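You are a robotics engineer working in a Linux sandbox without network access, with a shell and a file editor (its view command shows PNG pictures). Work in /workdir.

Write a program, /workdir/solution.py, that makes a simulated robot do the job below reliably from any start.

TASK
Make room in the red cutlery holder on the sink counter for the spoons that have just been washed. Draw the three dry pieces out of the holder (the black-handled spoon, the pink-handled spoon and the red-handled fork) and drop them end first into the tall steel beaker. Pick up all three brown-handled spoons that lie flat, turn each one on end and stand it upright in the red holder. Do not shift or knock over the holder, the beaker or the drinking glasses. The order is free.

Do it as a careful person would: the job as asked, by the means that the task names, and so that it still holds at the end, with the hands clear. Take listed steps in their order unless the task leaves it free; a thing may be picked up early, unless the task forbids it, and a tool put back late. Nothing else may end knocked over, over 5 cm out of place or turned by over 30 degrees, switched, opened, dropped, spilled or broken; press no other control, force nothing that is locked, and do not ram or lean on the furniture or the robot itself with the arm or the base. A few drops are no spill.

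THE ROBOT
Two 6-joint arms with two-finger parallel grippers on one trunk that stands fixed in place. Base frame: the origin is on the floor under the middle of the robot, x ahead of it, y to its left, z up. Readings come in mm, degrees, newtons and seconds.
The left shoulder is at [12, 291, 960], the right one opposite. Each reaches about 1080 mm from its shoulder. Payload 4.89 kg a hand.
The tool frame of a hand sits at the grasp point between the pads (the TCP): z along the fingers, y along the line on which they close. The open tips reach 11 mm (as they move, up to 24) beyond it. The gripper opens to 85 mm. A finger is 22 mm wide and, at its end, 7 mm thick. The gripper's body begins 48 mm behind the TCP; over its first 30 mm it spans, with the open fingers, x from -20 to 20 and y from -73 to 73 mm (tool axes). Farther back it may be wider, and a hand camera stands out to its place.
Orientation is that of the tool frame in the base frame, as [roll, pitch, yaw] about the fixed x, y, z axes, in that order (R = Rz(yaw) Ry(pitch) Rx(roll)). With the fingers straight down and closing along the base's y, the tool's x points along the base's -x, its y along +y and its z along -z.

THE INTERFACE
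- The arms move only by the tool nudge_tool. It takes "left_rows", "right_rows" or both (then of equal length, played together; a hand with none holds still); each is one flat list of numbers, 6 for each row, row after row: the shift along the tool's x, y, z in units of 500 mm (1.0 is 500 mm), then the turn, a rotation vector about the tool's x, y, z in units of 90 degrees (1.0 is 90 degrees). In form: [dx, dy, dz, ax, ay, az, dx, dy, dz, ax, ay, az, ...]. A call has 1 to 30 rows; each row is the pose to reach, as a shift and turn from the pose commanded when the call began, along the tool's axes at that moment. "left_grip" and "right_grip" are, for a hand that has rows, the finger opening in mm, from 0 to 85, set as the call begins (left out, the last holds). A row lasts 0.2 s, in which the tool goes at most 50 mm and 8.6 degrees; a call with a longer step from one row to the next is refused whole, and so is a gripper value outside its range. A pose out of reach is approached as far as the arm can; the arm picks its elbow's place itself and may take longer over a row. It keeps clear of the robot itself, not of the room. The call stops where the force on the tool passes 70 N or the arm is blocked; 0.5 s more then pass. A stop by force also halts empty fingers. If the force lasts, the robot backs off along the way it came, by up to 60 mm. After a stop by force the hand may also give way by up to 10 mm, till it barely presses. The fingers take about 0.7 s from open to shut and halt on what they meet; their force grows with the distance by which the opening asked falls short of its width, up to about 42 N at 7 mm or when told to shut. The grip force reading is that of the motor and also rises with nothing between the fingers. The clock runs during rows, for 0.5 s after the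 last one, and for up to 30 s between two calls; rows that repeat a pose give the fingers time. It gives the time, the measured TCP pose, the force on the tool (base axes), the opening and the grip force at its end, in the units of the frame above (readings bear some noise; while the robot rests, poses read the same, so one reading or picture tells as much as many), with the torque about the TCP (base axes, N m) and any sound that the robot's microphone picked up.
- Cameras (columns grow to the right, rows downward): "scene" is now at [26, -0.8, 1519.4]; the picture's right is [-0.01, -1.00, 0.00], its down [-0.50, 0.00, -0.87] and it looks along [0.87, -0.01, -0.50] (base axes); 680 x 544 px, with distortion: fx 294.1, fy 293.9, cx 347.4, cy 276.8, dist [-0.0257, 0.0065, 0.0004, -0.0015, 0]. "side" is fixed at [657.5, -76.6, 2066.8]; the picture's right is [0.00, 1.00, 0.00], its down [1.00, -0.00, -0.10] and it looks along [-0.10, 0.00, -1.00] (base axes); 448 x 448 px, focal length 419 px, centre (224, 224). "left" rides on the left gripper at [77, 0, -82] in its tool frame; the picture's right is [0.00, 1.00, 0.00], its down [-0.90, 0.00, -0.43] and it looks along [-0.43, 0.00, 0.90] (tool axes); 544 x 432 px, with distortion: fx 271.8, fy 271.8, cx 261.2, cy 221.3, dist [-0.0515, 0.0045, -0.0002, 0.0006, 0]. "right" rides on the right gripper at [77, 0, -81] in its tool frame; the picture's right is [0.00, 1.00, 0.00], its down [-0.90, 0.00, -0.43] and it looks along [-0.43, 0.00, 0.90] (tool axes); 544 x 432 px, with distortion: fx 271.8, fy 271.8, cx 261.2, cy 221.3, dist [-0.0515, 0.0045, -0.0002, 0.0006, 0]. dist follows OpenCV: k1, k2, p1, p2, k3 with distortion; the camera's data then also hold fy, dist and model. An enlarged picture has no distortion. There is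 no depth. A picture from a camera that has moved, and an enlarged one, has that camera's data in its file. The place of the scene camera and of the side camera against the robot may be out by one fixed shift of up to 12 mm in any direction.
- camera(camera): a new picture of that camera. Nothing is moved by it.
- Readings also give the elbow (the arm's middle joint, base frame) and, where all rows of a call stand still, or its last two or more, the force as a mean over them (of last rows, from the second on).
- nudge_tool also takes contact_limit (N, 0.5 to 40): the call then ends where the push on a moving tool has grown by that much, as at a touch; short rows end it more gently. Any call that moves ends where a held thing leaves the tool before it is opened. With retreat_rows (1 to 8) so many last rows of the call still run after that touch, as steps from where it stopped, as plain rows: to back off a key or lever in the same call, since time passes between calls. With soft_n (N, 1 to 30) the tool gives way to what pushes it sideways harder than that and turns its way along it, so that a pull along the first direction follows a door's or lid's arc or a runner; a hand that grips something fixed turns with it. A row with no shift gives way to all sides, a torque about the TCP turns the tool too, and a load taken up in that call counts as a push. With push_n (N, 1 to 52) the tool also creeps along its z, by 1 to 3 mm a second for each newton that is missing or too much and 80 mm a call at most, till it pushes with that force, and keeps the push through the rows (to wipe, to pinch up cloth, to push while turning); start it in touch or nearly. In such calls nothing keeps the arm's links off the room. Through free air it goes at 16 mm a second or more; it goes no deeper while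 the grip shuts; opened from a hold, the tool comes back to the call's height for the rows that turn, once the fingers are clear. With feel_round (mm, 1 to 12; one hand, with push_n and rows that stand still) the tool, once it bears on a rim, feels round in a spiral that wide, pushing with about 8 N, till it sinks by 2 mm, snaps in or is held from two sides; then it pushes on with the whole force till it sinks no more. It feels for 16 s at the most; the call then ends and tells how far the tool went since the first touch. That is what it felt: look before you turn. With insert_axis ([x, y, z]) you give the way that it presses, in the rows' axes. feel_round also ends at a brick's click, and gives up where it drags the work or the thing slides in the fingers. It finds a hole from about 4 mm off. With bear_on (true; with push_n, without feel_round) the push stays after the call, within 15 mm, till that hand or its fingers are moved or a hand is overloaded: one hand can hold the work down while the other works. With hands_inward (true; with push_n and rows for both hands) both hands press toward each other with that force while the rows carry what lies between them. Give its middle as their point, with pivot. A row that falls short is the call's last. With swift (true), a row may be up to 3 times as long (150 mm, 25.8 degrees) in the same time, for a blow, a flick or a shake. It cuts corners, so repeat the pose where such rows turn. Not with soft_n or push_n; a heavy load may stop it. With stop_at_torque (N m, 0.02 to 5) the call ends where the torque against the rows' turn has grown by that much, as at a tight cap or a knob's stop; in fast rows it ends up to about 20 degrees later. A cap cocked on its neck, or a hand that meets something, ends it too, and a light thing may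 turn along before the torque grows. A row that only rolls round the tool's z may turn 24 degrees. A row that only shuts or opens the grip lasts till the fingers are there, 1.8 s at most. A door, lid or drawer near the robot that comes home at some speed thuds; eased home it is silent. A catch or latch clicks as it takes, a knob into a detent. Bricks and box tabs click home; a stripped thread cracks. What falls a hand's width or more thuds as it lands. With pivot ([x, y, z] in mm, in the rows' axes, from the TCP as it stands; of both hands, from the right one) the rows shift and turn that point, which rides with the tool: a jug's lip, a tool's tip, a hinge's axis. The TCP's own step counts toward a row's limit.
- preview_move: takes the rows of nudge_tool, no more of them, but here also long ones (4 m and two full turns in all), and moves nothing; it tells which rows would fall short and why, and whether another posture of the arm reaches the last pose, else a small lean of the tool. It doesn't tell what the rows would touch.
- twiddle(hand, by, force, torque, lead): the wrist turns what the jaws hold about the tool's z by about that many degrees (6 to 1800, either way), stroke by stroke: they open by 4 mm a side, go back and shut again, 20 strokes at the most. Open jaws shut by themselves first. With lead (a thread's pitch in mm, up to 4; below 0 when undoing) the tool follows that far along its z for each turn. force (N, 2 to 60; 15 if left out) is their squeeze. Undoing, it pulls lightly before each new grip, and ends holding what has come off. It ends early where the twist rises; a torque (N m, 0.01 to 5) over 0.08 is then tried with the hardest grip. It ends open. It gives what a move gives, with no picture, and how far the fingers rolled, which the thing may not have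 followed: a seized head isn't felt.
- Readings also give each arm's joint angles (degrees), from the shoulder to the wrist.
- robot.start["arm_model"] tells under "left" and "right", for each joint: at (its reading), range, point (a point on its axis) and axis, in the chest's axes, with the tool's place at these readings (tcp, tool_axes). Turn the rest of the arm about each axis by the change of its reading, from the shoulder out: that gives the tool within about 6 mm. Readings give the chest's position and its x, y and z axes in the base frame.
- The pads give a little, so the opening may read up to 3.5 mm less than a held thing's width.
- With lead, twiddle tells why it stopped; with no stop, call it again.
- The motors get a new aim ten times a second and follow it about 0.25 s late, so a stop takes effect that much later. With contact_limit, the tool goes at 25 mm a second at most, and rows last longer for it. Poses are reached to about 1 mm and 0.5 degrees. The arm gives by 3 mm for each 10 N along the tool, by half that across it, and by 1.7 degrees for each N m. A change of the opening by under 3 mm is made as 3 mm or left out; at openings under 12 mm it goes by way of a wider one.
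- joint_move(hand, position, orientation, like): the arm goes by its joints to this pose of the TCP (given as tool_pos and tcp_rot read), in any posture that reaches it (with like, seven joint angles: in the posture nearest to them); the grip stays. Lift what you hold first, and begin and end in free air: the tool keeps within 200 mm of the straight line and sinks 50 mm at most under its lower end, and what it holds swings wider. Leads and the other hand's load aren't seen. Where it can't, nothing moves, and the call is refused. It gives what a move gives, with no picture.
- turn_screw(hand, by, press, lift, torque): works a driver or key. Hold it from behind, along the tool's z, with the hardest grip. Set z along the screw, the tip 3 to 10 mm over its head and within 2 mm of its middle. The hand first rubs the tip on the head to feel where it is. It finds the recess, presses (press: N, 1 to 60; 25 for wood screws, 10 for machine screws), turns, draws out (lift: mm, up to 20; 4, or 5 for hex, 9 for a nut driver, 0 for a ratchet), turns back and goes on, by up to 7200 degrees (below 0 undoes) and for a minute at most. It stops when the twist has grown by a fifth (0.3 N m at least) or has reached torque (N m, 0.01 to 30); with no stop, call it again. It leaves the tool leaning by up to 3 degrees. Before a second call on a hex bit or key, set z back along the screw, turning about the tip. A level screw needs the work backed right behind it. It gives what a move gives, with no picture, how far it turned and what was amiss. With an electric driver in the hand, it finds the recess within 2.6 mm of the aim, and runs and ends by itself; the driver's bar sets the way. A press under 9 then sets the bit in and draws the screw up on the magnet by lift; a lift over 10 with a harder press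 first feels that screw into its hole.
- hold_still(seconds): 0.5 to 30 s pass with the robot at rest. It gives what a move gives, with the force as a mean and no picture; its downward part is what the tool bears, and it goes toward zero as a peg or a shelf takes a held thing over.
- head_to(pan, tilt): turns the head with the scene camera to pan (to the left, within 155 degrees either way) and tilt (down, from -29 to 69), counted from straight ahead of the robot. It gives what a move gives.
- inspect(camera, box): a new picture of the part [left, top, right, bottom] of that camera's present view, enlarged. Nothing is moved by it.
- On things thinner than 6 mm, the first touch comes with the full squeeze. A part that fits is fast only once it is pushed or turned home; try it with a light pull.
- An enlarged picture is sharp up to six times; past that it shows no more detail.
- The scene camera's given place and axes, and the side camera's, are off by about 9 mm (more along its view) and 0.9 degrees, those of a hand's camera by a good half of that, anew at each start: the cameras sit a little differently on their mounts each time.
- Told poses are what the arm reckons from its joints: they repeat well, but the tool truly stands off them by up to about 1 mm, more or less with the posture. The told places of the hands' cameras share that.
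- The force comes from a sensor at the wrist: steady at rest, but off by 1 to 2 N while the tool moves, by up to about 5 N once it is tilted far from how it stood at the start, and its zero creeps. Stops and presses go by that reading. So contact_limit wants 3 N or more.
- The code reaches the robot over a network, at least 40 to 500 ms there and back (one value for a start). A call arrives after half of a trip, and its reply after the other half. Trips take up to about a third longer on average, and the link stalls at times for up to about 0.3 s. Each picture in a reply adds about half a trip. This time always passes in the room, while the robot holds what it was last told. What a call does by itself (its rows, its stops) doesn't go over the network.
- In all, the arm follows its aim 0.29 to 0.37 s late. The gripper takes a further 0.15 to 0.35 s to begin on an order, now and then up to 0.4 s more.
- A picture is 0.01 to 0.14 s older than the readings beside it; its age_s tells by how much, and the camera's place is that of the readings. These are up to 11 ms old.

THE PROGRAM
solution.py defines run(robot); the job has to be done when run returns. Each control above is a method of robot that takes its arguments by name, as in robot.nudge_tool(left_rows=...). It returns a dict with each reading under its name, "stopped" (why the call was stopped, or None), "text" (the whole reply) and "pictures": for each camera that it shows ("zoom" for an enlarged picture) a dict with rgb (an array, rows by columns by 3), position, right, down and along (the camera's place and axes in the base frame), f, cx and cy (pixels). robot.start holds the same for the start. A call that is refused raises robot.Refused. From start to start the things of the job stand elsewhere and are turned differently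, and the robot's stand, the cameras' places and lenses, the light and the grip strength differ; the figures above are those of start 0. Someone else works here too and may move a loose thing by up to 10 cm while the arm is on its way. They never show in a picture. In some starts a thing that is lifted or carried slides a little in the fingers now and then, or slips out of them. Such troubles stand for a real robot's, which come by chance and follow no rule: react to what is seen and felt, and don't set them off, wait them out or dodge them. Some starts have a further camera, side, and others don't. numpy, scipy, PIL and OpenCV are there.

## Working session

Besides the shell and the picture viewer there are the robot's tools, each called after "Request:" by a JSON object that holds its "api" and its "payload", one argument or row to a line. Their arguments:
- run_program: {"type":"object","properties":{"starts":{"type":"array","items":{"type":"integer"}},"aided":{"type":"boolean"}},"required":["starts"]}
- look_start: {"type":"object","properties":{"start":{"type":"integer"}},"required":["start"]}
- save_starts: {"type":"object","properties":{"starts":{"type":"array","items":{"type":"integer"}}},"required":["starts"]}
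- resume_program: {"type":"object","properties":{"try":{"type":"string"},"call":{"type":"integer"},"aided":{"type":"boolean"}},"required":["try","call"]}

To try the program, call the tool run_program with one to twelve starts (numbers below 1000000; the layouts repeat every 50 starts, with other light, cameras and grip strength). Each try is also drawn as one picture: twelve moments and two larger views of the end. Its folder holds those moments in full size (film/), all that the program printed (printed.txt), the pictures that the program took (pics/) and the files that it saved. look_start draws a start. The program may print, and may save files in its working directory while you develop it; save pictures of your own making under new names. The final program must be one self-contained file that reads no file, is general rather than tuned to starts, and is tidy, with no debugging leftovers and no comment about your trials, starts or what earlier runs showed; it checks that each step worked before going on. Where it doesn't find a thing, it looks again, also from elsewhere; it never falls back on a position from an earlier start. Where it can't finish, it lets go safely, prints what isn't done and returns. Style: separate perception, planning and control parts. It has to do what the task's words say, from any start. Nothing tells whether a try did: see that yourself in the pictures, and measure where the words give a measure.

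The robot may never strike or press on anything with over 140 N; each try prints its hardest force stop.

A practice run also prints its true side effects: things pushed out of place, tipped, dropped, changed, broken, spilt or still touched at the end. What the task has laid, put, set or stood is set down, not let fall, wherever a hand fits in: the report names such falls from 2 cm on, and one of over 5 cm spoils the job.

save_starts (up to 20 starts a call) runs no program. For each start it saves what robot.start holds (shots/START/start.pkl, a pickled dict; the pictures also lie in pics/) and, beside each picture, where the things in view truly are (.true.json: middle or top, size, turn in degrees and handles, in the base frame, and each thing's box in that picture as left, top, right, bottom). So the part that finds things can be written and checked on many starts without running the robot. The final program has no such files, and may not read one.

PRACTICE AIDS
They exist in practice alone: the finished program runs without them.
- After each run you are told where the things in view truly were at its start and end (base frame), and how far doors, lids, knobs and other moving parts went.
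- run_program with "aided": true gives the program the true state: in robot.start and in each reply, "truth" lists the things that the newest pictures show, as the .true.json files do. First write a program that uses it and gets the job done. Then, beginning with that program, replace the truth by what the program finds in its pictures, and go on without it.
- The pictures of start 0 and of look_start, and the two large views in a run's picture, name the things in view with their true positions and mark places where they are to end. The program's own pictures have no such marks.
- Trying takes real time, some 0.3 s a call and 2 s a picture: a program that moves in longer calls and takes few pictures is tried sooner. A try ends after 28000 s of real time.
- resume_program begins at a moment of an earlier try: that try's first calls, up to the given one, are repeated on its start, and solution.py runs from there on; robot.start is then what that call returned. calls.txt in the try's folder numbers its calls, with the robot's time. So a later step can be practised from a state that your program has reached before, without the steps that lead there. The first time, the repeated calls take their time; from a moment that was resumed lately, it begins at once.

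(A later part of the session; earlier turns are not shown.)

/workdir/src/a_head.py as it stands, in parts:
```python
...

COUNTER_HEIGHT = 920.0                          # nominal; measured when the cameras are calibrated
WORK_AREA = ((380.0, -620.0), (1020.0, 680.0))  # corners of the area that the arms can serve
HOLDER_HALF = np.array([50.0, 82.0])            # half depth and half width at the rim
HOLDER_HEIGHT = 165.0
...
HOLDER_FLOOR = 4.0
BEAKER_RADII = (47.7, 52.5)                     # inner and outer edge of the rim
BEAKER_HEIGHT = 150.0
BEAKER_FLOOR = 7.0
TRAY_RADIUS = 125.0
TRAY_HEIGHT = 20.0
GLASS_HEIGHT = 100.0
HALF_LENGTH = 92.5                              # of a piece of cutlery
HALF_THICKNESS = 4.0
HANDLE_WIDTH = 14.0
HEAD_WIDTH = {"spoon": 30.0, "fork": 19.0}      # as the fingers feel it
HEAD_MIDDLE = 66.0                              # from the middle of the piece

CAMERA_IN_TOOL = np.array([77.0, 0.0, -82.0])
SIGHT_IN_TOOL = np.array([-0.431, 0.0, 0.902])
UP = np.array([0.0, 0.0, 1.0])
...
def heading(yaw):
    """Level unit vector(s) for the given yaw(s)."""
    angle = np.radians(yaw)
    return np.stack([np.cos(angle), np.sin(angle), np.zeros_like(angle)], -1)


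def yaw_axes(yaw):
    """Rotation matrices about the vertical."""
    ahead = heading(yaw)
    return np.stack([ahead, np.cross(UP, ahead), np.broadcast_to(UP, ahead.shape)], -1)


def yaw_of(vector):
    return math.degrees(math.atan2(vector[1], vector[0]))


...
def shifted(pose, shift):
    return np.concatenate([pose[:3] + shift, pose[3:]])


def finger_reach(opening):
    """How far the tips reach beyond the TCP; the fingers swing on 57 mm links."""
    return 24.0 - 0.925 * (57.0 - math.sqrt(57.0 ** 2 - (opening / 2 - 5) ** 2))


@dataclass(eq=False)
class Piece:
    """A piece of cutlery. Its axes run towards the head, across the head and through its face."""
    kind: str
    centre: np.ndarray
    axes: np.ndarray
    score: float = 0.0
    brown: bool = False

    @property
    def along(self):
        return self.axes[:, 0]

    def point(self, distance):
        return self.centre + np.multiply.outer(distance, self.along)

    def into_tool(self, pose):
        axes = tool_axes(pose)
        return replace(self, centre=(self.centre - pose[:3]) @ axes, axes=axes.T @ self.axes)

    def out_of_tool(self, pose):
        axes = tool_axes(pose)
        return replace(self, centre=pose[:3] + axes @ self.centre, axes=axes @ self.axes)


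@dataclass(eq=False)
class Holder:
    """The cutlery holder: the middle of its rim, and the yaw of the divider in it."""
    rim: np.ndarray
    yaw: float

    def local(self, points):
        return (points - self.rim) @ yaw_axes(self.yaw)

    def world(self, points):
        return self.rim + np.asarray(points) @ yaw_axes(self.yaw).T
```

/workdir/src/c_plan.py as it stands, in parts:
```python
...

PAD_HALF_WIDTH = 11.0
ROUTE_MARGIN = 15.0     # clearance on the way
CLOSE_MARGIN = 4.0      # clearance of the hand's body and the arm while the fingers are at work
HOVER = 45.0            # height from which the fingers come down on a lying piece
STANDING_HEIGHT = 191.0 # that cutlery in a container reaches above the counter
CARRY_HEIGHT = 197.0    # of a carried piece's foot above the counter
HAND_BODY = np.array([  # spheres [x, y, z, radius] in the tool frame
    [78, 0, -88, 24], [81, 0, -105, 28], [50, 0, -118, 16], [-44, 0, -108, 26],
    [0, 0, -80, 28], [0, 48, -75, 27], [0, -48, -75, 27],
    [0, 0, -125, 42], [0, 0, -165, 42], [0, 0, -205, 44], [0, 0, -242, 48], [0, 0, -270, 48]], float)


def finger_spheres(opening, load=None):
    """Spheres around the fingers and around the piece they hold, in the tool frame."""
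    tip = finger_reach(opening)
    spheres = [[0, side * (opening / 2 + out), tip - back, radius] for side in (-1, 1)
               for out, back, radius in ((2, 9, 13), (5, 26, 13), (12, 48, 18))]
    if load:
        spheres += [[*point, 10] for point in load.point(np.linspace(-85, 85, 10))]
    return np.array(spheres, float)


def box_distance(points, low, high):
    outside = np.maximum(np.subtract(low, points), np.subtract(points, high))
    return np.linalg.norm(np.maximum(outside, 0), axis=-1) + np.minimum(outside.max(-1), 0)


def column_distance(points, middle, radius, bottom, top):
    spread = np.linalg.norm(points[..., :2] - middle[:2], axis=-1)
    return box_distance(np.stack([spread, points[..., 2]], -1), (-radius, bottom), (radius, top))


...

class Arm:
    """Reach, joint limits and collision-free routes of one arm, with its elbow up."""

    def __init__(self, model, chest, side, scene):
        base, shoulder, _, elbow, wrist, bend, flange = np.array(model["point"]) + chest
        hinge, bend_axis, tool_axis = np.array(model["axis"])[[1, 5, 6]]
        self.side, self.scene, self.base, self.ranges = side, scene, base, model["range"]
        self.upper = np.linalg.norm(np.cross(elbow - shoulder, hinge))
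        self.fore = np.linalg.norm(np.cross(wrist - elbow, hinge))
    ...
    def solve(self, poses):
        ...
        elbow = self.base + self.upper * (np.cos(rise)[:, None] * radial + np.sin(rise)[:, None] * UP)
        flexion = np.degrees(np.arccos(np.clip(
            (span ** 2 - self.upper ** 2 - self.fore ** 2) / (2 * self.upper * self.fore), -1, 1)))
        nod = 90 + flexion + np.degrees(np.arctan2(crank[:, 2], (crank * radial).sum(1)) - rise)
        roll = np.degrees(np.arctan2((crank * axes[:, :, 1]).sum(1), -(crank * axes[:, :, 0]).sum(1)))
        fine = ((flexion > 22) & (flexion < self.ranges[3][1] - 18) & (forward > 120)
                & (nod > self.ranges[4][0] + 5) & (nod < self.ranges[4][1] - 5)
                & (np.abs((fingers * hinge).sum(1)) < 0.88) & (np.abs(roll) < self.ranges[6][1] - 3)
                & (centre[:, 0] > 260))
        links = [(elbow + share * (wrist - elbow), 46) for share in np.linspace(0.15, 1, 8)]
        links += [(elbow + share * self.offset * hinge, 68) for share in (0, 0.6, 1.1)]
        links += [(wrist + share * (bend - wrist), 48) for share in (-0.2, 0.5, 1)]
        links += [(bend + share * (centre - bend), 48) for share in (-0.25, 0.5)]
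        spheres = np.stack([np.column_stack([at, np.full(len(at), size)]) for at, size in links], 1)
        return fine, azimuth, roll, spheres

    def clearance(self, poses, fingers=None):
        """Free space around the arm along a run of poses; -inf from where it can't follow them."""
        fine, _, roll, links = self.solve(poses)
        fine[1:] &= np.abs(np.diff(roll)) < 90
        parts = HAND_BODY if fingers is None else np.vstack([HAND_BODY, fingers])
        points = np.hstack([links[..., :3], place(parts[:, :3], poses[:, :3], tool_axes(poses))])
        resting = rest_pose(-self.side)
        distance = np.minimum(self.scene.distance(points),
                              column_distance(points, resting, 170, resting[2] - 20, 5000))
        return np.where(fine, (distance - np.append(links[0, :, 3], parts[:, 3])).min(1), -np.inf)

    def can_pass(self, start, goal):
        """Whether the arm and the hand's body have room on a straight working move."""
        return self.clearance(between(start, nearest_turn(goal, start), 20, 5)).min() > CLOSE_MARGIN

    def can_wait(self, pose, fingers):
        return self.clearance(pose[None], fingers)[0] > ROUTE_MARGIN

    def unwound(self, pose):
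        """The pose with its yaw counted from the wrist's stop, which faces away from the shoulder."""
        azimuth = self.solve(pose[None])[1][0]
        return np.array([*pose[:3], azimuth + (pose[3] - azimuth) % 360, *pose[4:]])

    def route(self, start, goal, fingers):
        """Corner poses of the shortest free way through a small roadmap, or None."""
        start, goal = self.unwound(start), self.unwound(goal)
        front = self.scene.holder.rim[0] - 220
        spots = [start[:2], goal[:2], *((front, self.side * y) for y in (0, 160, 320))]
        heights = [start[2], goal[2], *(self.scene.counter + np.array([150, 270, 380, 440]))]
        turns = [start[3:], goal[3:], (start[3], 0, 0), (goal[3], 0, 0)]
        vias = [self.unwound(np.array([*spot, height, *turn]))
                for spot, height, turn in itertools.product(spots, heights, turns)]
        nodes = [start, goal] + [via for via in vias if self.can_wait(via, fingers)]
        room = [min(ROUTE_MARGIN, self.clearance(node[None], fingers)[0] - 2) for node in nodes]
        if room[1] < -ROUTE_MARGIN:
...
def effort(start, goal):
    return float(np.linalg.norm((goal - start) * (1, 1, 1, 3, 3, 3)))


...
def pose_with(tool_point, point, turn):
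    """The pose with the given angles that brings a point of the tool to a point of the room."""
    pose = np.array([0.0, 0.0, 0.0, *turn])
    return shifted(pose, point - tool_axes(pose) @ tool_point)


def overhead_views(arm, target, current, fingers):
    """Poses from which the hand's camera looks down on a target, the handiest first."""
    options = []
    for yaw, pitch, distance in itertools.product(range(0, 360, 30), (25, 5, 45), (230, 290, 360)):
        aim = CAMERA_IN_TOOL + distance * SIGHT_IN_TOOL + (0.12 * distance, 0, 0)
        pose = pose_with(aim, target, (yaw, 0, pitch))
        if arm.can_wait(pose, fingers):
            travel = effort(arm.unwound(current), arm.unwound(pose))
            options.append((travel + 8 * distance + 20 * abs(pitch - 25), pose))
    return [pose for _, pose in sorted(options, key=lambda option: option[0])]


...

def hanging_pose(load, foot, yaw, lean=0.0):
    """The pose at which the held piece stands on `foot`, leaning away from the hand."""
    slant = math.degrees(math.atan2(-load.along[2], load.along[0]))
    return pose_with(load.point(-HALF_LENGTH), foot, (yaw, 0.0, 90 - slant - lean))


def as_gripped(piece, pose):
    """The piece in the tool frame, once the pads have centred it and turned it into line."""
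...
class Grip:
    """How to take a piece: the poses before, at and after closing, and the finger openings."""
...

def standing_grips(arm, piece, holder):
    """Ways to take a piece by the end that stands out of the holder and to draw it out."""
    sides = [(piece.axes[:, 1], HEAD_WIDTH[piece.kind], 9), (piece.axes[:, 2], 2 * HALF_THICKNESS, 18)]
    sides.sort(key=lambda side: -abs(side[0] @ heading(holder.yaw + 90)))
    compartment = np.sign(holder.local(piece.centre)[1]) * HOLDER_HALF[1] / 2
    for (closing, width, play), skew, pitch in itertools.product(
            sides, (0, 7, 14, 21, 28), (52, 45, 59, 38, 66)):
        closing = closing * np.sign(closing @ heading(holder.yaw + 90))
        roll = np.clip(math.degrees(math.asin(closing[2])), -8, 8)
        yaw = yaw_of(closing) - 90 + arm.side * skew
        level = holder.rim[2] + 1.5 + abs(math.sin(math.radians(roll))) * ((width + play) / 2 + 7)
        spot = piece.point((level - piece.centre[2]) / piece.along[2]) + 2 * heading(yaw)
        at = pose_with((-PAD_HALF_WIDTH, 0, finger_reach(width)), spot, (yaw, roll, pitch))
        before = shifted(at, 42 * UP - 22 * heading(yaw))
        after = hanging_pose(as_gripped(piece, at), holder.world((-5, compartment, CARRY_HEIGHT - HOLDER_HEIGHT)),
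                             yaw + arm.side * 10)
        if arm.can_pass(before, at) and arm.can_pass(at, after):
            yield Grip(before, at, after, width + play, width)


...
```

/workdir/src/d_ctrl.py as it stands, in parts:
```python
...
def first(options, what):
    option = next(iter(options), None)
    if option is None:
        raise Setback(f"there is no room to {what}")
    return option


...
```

View /tmp/a.png

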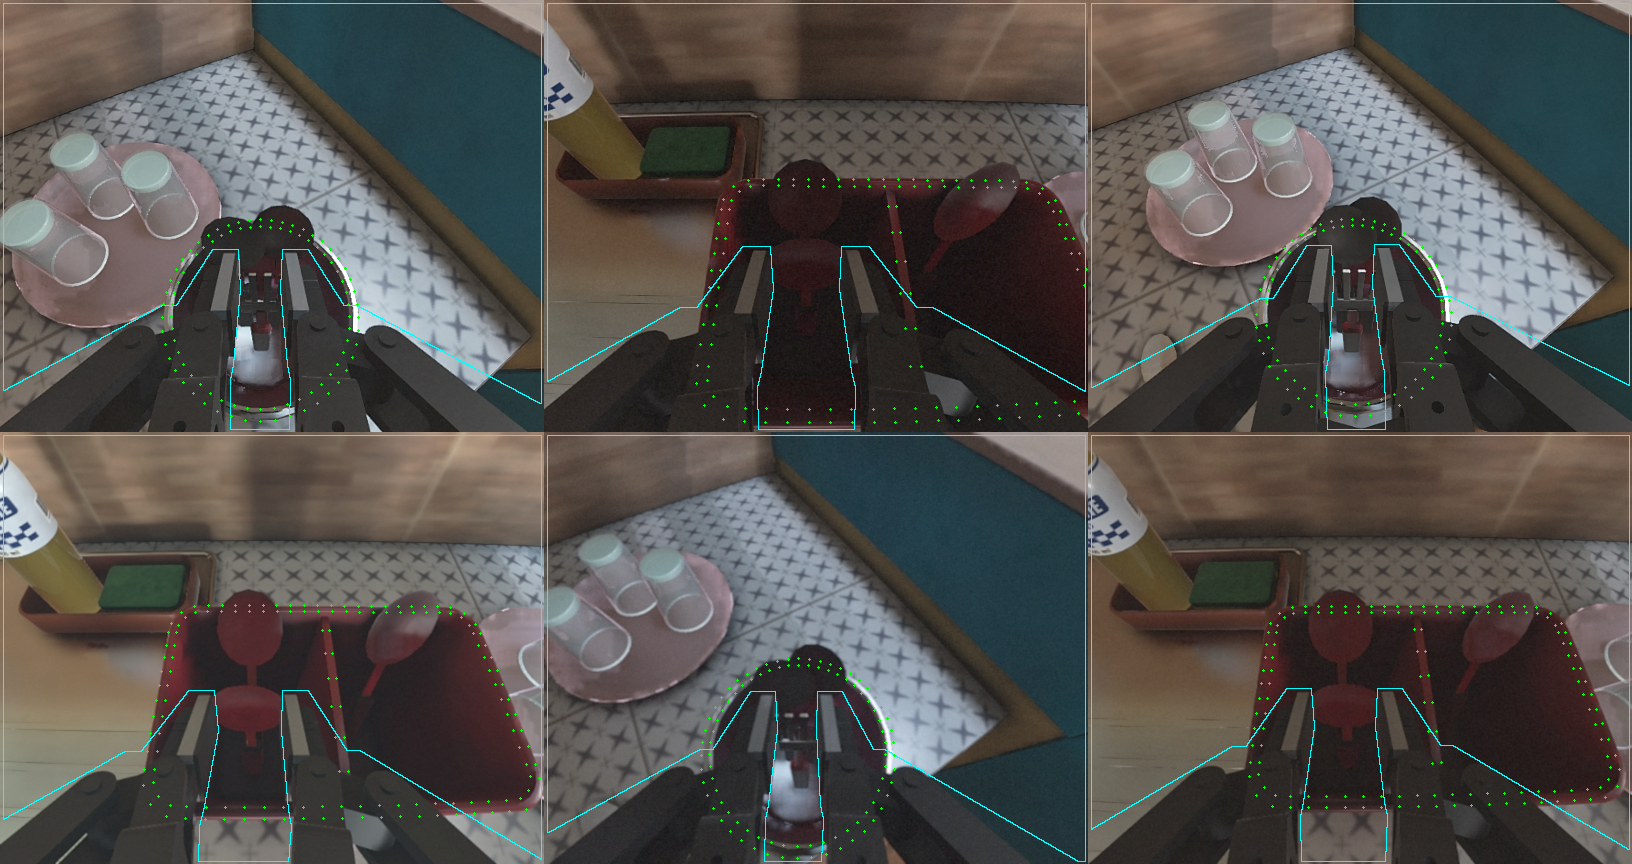

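```bash
cd /workdir && cp -r src src_v1 && python3 - <<'E'
import re
p='/workdir/src/c_plan.py'; s=open(p).read()
a=s.index('PAD_HALF_WIDTH = 11.0'); b=s.index('def finger_spheres')
s=s[:a]+'''PAD_HALF_WIDTH = 11.0
PINCH_POINT = np.array([0.0, 0.0, 18.0])    # where a piece sits between the pads
ROUTE_MARGIN = 15.0                         # clearance on the way
CLOSE_MARGIN = 4.0                          # clearance of all but the fingers while they are at work
HOVER = 45.0                                # from where the fingers come down on a lying piece
STANDING_HEIGHT = 191.0                     # that cutlery in a container reaches above the counter
CARRY_HEIGHT = 197.0                        # of a carried piece's foot above the counter
HAND_BODY = np.array([                      # spheres [x, y, z, radius] in the tool frame
    [78, 0, -88, 24], [81, 0, -105, 28], [50, 0, -118, 16], [-44, 0, -108, 26],
    [0, 0, -80, 28], [0, 48, -75, 27], [0, -48, -75, 27],
    [0, 0, -125, 42], [0, 0, -165, 42], [0, 0, -205, 44], [0, 0, -242, 48], [0, 0, -270, 48]], float)

# The sink counter, as pairs of corners measured from the foot of the holder.
FAR = 5000.0
WORKTOP = np.array([(-300.0, -570.0), (130.0, 500.0)])
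FLAT_PARTS = np.array([((-280, -540), (110, 55)),           # tiles
                       ((-205, 125), (110, 470))])          # drainboard, inside its raised edge
FITTINGS = np.array([((120, -FAR, -FAR), (FAR, FAR, 70)),   # sponge dish
                     ((145, -FAR, -FAR), (FAR, FAR, 255)),  # bottle
                     ((230, -FAR, -FAR), (FAR, FAR, FAR)),  # wall
                     ((-100, 600, -FAR), (FAR, FAR, 450)),  # tap
                     ((-FAR, -FAR, -FAR), (FAR, -570, 230))])   # ledge


'''+s[b:]
a=s.index('@dataclass\nclass Scene'); b=s.index('class Arm:')
s=s[:a]+'''@dataclass
class Scene:
    """What is known of the counter and the things on it."""
    counter: float = COUNTER_HEIGHT
    origin: np.ndarray = None                   # where the holder was first found
    holder: Holder = None
    beaker: np.ndarray = None                   # the middle of its rim
    tray: np.ndarray = None
    lying: list = field(default_factory=list)
    stood: list = field(default_factory=list)   # feet of the washed spoons, in the holder's frame
    dry: list = field(default_factory=lambda: list(DRY_PIECES))     # not yet in the beaker

    def distance(self, points):
        """Distance from each point to the nearest obstacle."""
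        local = points - (*self.origin, self.counter)
        overhang = (*(HOLDER_HALF + 3), STANDING_HEIGHT - HOLDER_HEIGHT)
        distances = [local[..., 2], *(box_distance(local, *box) for box in FITTINGS),
                     box_distance(self.holder.local(points), (*-HOLDER_HALF - 3, -FAR), overhang)]
        for middle, radius, height in ((self.beaker, BEAKER_RADII[1] + 6, STANDING_HEIGHT),
                                       (self.tray, TRAY_RADIUS, TRAY_HEIGHT),
                                       (self.tray, TRAY_RADIUS - 15, GLASS_HEIGHT)):
            if middle is not None:
                distances.append(column_distance(points, middle, radius, 0, self.counter + height))
        return np.min(distances, 0)

    def is_flat(self, points):
        local = points[:, :2] - self.origin
        return any(((low <= local) & (local <= high)).all() for low, high in FLAT_PARTS)

    def overhang(self, point):
        """How far the point is from being well over the counter."""
        return max(self.origin[0] + WORKTOP[0, 0] + 60 - point[0], 0.0)

    def spots(self, step, height):
        """A grid of points over the worktop."""
        counts = np.ceil(np.ptp(WORKTOP, axis=0) / step).astype(int)
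        shares = (np.array(list(np.ndindex(*counts))) + 0.5) / counts
        corner = self.origin + WORKTOP[0]
        return [np.append(corner + share * np.ptp(WORKTOP, axis=0), self.counter + height)
                for share in shares]


'''+s[b:]
s=s.replace("& (centre[:, 0] > 260))","& (centre[:, 0] > 200))")
s=s.replace("front = self.scene.holder.rim[0] - 220","front = self.scene.origin[0] - 220")
s=s.replace("resting[2] - 20, 5000))","resting[2] - 20, FAR))")
a=s.index('def overhead_views'); b=s.index('def hanging_pose')
s=s[:a]+'''def cheapest_first(options):
    return [option for _, option in sorted(options, key=lambda pair: pair[0])]


def clear_above(arm, pose, fingers):
    """The lowest pose straight over this one in which the arm is clear of everything, or None."""
    raised = (shifted(pose, rise * UP) for rise in range(0, 260, 20))
    return next((higher for higher in raised if arm.can_wait(higher, fingers)), None)


# --- Where to look from ---

def overhead_views(arm, target, current, load, fingers):
    """Poses from which the hand's camera looks down on a target, the handiest first."""
    options = []
    for yaw, pitch, distance in itertools.product(range(0, 360, 30), (25, 5, 45), (230, 290, 360)):
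        aim = CAMERA_IN_TOOL + distance * SIGHT_IN_TOOL + (0.12 * distance, 0, 0)
        if load:
            aim[0] += 0.3 * distance
        pose = pose_with(aim, target, (yaw, 0, pitch))
        if arm.can_wait(pose, fingers):
            cost = effort(arm.unwound(current), arm.unwound(pose)) + 8 * distance + 20 * abs(pitch - 25)
            if load:
                cost += 10 * arm.scene.overhang(load.out_of_tool(pose).centre)
            options.append((cost, pose))
    return cheapest_first(options)


def holder_views(arm, elevation, bearing, current, fingers):
    """Poses from which the hand's camera looks into the holder from its front, the handiest first."""
    holder, slope, options = arm.scene.holder, math.radians(elevation), []
    for distance, dip, skew in itertools.product((210, 260, 330), (18, 11, 25), range(-18, 19, 6)):
        eye = holder.rim + distance * (math.sin(slope) * UP
                                       - math.cos(slope) * heading(holder.yaw + bearing))
        pitch = 90 + CAMERA_SLANT - elevation - dip
        pose = pose_with(CAMERA_IN_TOOL, eye, (holder.yaw + bearing + skew, 0, pitch))
        if arm.can_wait(pose, fingers):
            travel = effort(arm.unwound(current), arm.unwound(pose))
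            options.append((travel + 8 * distance + 10 * (abs(skew) + abs(dip - 18)), pose))
    return cheapest_first(options)


# --- How to take a piece ---

'''+s[b:]
a=s.index('def standing_grips')
s=s[:a]+'''def standing_grip(arm, piece, closing, width, play):
    """A way to take a piece by the end that stands out of the holder and draw it out, or None."""
    holder = arm.scene.holder
    closing = closing * np.sign(closing @ heading(holder.yaw + 90))
    roll = np.clip(math.degrees(math.asin(closing[2])), -8, 8)
    level = holder.rim[2] + 1.5 + abs(math.sin(math.radians(roll))) * ((width + play) / 2 + 7)
    spot = piece.point((level - piece.centre[2]) / piece.along[2])
    compartment = np.sign(holder.local(piece.centre)[1]) * HOLDER_HALF[1] / 2
    way_out = holder.world((-5, compartment, CARRY_HEIGHT - HOLDER_HEIGHT))
    for skew, pitch in itertools.product((0, 7, -7, 14, -14, 21, 28), (52, 45, 59, 38, 66)):
        yaw = yaw_of(closing) - 90 + arm.side * skew
        at = pose_with((-PAD_HALF_WIDTH, 0, finger_reach(width)), spot + 2 * heading(yaw),
                       (yaw, roll, pitch))
        before = shifted(at, 42 * UP - 22 * heading(yaw))
        if not arm.can_pass(before, at):
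            continue
        for turn in (10, -10):
            after = hanging_pose(as_gripped(piece, at), way_out, yaw + arm.side * turn)
            if arm.can_pass(at, after):
                return Grip(before, at, after, width + play, width)
    return None


def drawing_plans(arm, pieces):
    """(piece, grip) for the standing pieces, beginning with the nearest: nothing leans on that."""
    holder = arm.scene.holder
    pieces = sorted(pieces, key=lambda piece: holder.local(piece.point(HEAD_MIDDLE - 20))[0])
    for handy, piece in itertools.product((True, False), pieces):
        faces_hand = abs(piece.axes[:, 1] @ heading(holder.yaw + 90)) > 0.6
        if faces_hand == handy:
            grip = standing_grip(arm, piece, piece.axes[:, 1], HEAD_WIDTH[piece.kind], 9)
        else:
            grip = standing_grip(arm, piece, piece.axes[:, 2], HEAD_THICKNESS[piece.kind], 18)
        if grip:
            yield piece, grip


def spacing(points, pieces):
    """The least level distance from the points to the edge of any of the lying pieces."""
    stations = np.linspace(-88, 80, 22)
    half_widths = np.where(stations > 45, 18.0, 7.0)
    return min(((np.linalg.norm(points[:, None, :2] - piece.point(stations)[:, :2], axis=-1)
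                 - half_widths).min() for piece in pieces), default=np.inf)


def lying_grip(arm, piece, others, station, width, turn, tilt):
    """The grip across a lying piece at a distance from its middle, or None if there is no room."""
    opening = width + 16
    spot = np.append(piece.point(station)[:2], arm.scene.counter)
    at = pose_with((np.sign(tilt) * PAD_HALF_WIDTH, 0, finger_reach(opening)), spot,
                   (yaw_of(piece.along) + turn, 0, -tilt))
    above = shifted(at, HOVER * UP)
    tips = spot + np.outer((-1, 1), piece.axes[:, 1]) * (opening / 2 + 4)
    if (arm.clearance(above[None], finger_spheres(opening))[0] > 3 and spacing(tips, others) > 4
            and arm.can_pass(above, at)):
        return Grip(above, at, above, opening, width)
    return None


def head_grip(arm, piece, others, slants=((32, 18), (24, 14))):
    """A grip on a lying piece's head, slanted so that the hand clears a container's rim later."""
    grips = (lying_grip(arm, piece, others, HALF_LENGTH - depth, HEAD_WIDTH[piece.kind], 0, tilt)
             for tilt, depth in slants)
    return next(filter(None, grips), None)


def upending_grip(arm, piece, others):
    """A head grip with which this arm can stand the piece in its container, or None."""
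    grip = head_grip(arm, piece, others)
    return grip if grip and any(insertions(arm, as_gripped(piece, grip.at))) else None


def shifting_grip(arm, piece, others):
    """Any grip by which this arm can lay an awkward piece down anew, or None."""
    stations = [(-16, HANDLE_WIDTH), (-48, HANDLE_WIDTH), (HEAD_MIDDLE, HEAD_WIDTH[piece.kind]),
                (-78, HANDLE_WIDTH)]
    grips = (lying_grip(arm, piece, others, station, width, turn, tilt) for tilt, (station, width), turn
             in itertools.product((0, -18, 18, -35, 32, -50), stations, (180, 0)))
    return next((grip for grip in itertools.islice(filter(None, grips), 3)
                 if laying_plan(arm, as_gripped(piece, grip.at), grip.after, others)), None)


def next_to_pick(arms, pieces):
    """The lying piece to take next and the arm for it. The first arm is the one at work."""
    for find_grip, arm in itertools.product((upending_grip, shifting_grip), arms):
        for piece in sorted(pieces, key=lambda p, side=arm.side: -side * p.centre[1]):
            if find_grip(arm, piece, [other for other in pieces if other is not piece]):
                return arm, piece
    return max(arms, key=lambda arm: arm.side * pieces[0].centre[1]), pieces[0]


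# --- How to put a piece down ---

def laying_plan(arm, load, current, others):
    """Where to lay the held piece so that its head can be gripped: (pose, piece there), or None."""
    scene, start = arm.scene, arm.unwound(current)
    here = np.append(load.out_of_tool(current).centre[:2], scene.counter + HALF_THICKNESS)
    pitch = math.degrees(math.atan(load.along[2] / load.along[0]))
    options = [(2 * np.linalg.norm(centre - here) + abs(turn), (centre, start[3] + turn))
               for centre in [here, *scene.spots(45, HALF_THICKNESS)] for turn in range(-180, 181, 30)]
    for centre, yaw in cheapest_first(options):
        laid = replace(load, centre=centre, axes=yaw_axes(yaw + 180.0 * (load.along[0] < 0)))
        spine = laid.point(np.linspace(-HALF_LENGTH, HALF_LENGTH, 12))
        if not scene.is_flat(spine) or spacing(spine, others) < 30:
            continue
        pose = pose_with(load.centre, centre, (yaw, 0, pitch))
        above = shifted(pose, HOVER * UP)
        askew = (replace(laid, centre=centre + 12 * laid.along, axes=yaw_axes(skew) @ laid.axes)
                 for skew in (0.0, -8.0, 8.0))
        if (scene.distance(spine + 25 * UP).min() > 25 and abs(arm.unwound(pose)[3] - yaw) < 1
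                and all(head_grip(arm, variant, others, [(32, 18)]) for variant in askew)
                and arm.can_wait(above, finger_spheres(40)) and arm.can_pass(above, pose)):
            return pose, laid
    return None


def holder_targets(arm):
    """For each spot in the holder, the best first, its ways in as (entry, foot, yaw, lean)."""
    holder, stood = arm.scene.holder, arm.scene.stood
    for side in sorted((arm.side, -arm.side), key=lambda s: sum(s * foot[1] > 0 for foot in stood)):
        count = sum(side * foot[1] > 0 for foot in stood)
        across, top = side * (47, 31)[count % 2], 26 - 14 * count
        entry = holder.world((-5, across, CARRY_HEIGHT - HOLDER_HEIGHT))
        ways = []
        for skew, lean in itertools.product((0, 8, 16, 24, -8, 32), (6, 10, 14)):
            depth = max(top - 2 * HALF_LENGTH * math.sin(math.radians(lean)), -30)
            foot = holder.world((depth, across, HOLDER_FLOOR - HOLDER_HEIGHT))
            ways.append((entry, foot, holder.yaw + arm.side * skew, lean))
        yield ways


def beaker_targets(arm):
    """For each spot in the beaker, the best first, its ways in as (entry, foot, yaw, lean)."""
    rim, spots = arm.scene.beaker, [(12, -14), (12, 14), (-10, 0)]
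    count = len(DRY_PIECES) - len(arm.scene.dry)
    for spot in spots[count:] + spots[:count]:
        yield [(rim + (CARRY_HEIGHT - BEAKER_HEIGHT) * UP - 4 * heading(yaw),
                rim + yaw_axes(yaw) @ (*spot, BEAKER_FLOOR - BEAKER_HEIGHT), yaw, lean)
               for lean in (4, 8)
               for yaw in arm.side * np.array([30.0, 15, 45, 0, 60, 75, 90, -15, -30])]


def insertions(arm, load):
    """For each spot in its container, the poses above and down that stand the held piece there."""
    if load.along[0] < 0 or np.linalg.norm(load.point(-HALF_LENGTH) - PINCH_POINT) < 155:
        return
    for ways in holder_targets(arm) if load.washed else beaker_targets(arm):
        for entry, foot, yaw, lean in ways:
            above, down = hanging_pose(load, entry, yaw), hanging_pose(load, foot, yaw, lean)
            if arm.can_pass(above, down) and arm.can_pass(down, withdrawn(down)):
                yield above, down
                break


def withdrawn(pose):
    """Where the open hand goes after letting go of a standing piece."""
    return shifted(pose, 55 * UP - 35 * heading(pose[3]))


'''
open(p,'w').write(s)

p='/workdir/src/a_head.py'; s=open(p).read()
s=s.replace('''COUNTER_HEIGHT = 920.0 ''','''DRY_PIECES = ("spoon", "spoon", "fork")
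WASHED_SPOONS = 3

COUNTER_HEIGHT = 920.0 ''')
s=s.replace('''HEAD_MIDDLE = 66.0 ''','''HEAD_THICKNESS = {"spoon": 6.0, "fork": 3.0}
HEAD_MIDDLE = 66.0 ''')
s=s.replace('''SIGHT_IN_TOOL = np.array([-0.431, 0.0, 0.902])''','''CAMERA_SLANT = 25.5                             # of a hand camera, towards the fingers
SIGHT_IN_TOOL = Rotation.from_euler("y", -CAMERA_SLANT, degrees=True).apply((0.0, 0.0, 1.0))''')
s=s.replace("    brown: bool = False","    washed: bool = False")
open(p,'w').write(s)
E
grep -n '"fork"' /workdir/shots/0/pics/000_scene.true.json | head -2; python3 -c "
import json
for t in json.load(open('/workdir/shots/0/pics/000_scene.true.json'))['things']: print(t)" | cut -c1-420
```

```text
1:{"time_s": 0.0, "things": [{"name": "spoon", "centre": [791.0, 1.0, 1011.0], "size": [185.0, 30.0, 8.0], "yaw": -1.0, "tilt": 67, "foot_top_z": [924.0, 1098.0], "box": [335, 265, 346, 283]}, {"name": "steel beaker", "centre": [633.0, -370.0, 995.0], "size": [100.0, 100.0, 150.0], "yaw": -99.0, "tilt": 0, "foot_top_z": [920.0, 1070.0], "box": [452, 299, 505, 366]}, {"name": "fork", "centre": [823.0, 3.0, 1016.0], "size": [185.0, 19.0, 8.0], "yaw": 0.0, "tilt": 83, "foot_top_z": [924.0, 1108.0], "box": [336, 260, 343, 268]}, {"name": "spoon", "centre": [804.0, 39.0, 1013.0], "size": [185.0, 30.0, 8.0], "yaw": 16.0, "tilt": 71, "foot_top_z": [924.0, 1102.0], "box": [320, 263, 332, 282]}, {"name": "spoon", "centre": [721.0, 349.0, 927.0], "size": [185.0, 30.0, 8.0], "yaw": -39.0, "tilt": 0, "foot_top_z": [923.0, 931.0], "box": [194, 314, 251, 347]}, {"name": "cutlery holder", "top": [790.0, 20.0, 924.0], "size": [150.0, 80.0], "yaw": -90.0}, {"name": "spoon", "centre": [580.0, 60.0, 924.0], "size": [185.0, 30.0, 8.0], "yaw": 0.0, "tilt": 0, "foot_top_z": [920.0, 928.0], "box":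 [310, 342, 325, 396]}, {"name": "spoon", "centre": [607.0, -29.0, 924.0], "size": [185.0, 30.0, 8.0], "yaw": -168.0, "tilt": 0, "foot_top_z": [920.0, 928.0], "box": [341, 336, 363, 385]}]}
{'name': 'spoon', 'centre': [791.0, 1.0, 1011.0], 'size': [185.0, 30.0, 8.0], 'yaw': -1.0, 'tilt': 67, 'foot_top_z': [924.0, 1098.0], 'box': [335, 265, 346, 283]}
{'name': 'steel beaker', 'centre': [633.0, -370.0, 995.0], 'size': [100.0, 100.0, 150.0], 'yaw': -99.0, 'tilt': 0, 'foot_top_z': [920.0, 1070.0], 'box': [452, 299, 505, 366]}
{'name': 'fork', 'centre': [823.0, 3.0, 1016.0], 'size': [185.0, 19.0, 8.0], 'yaw': 0.0, 'tilt': 83, 'foot_top_z': [924.0, 1108.0], 'box': [336, 260, 343, 268]}
{'name': 'spoon', 'centre': [804.0, 39.0, 1013.0], 'size': [185.0, 30.0, 8.0], 'yaw': 16.0, 'tilt': 71, 'foot_top_z': [924.0, 1102.0], 'box': [320, 263, 332, 282]}
{'name': 'spoon', 'centre': [721.0, 349.0, 927.0], 'size': [185.0, 30.0, 8.0], 'yaw': -39.0, 'tilt': 0, 'foot_top_z': [923.0, 931.0], 'box': [194, 314, 251, 347]}
{'name': 'cutlery holder', 'top': [790.0, 20.0, 924.0], 'size': [150.0, 80.0], 'yaw': -90.0}
{'name': 'spoon', 'centre': [580.0, 60.0, 924.0], 'size': [185.0, 30.0, 8.0], 'yaw': 0.0, 'tilt': 0, 'foot_top_z': [920.0, 928.0], 'box': [310, 342, 325, 396]}
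{'name': 'spoon', 'centre': [607.0, -29.0, 924.0], 'size': [185.0, 30.0, 8.0], 'yaw': -168.0, 'tilt': 0, 'foot_top_z': [920.0, 928.0], 'box': [341, 336, 363, 385]}
```

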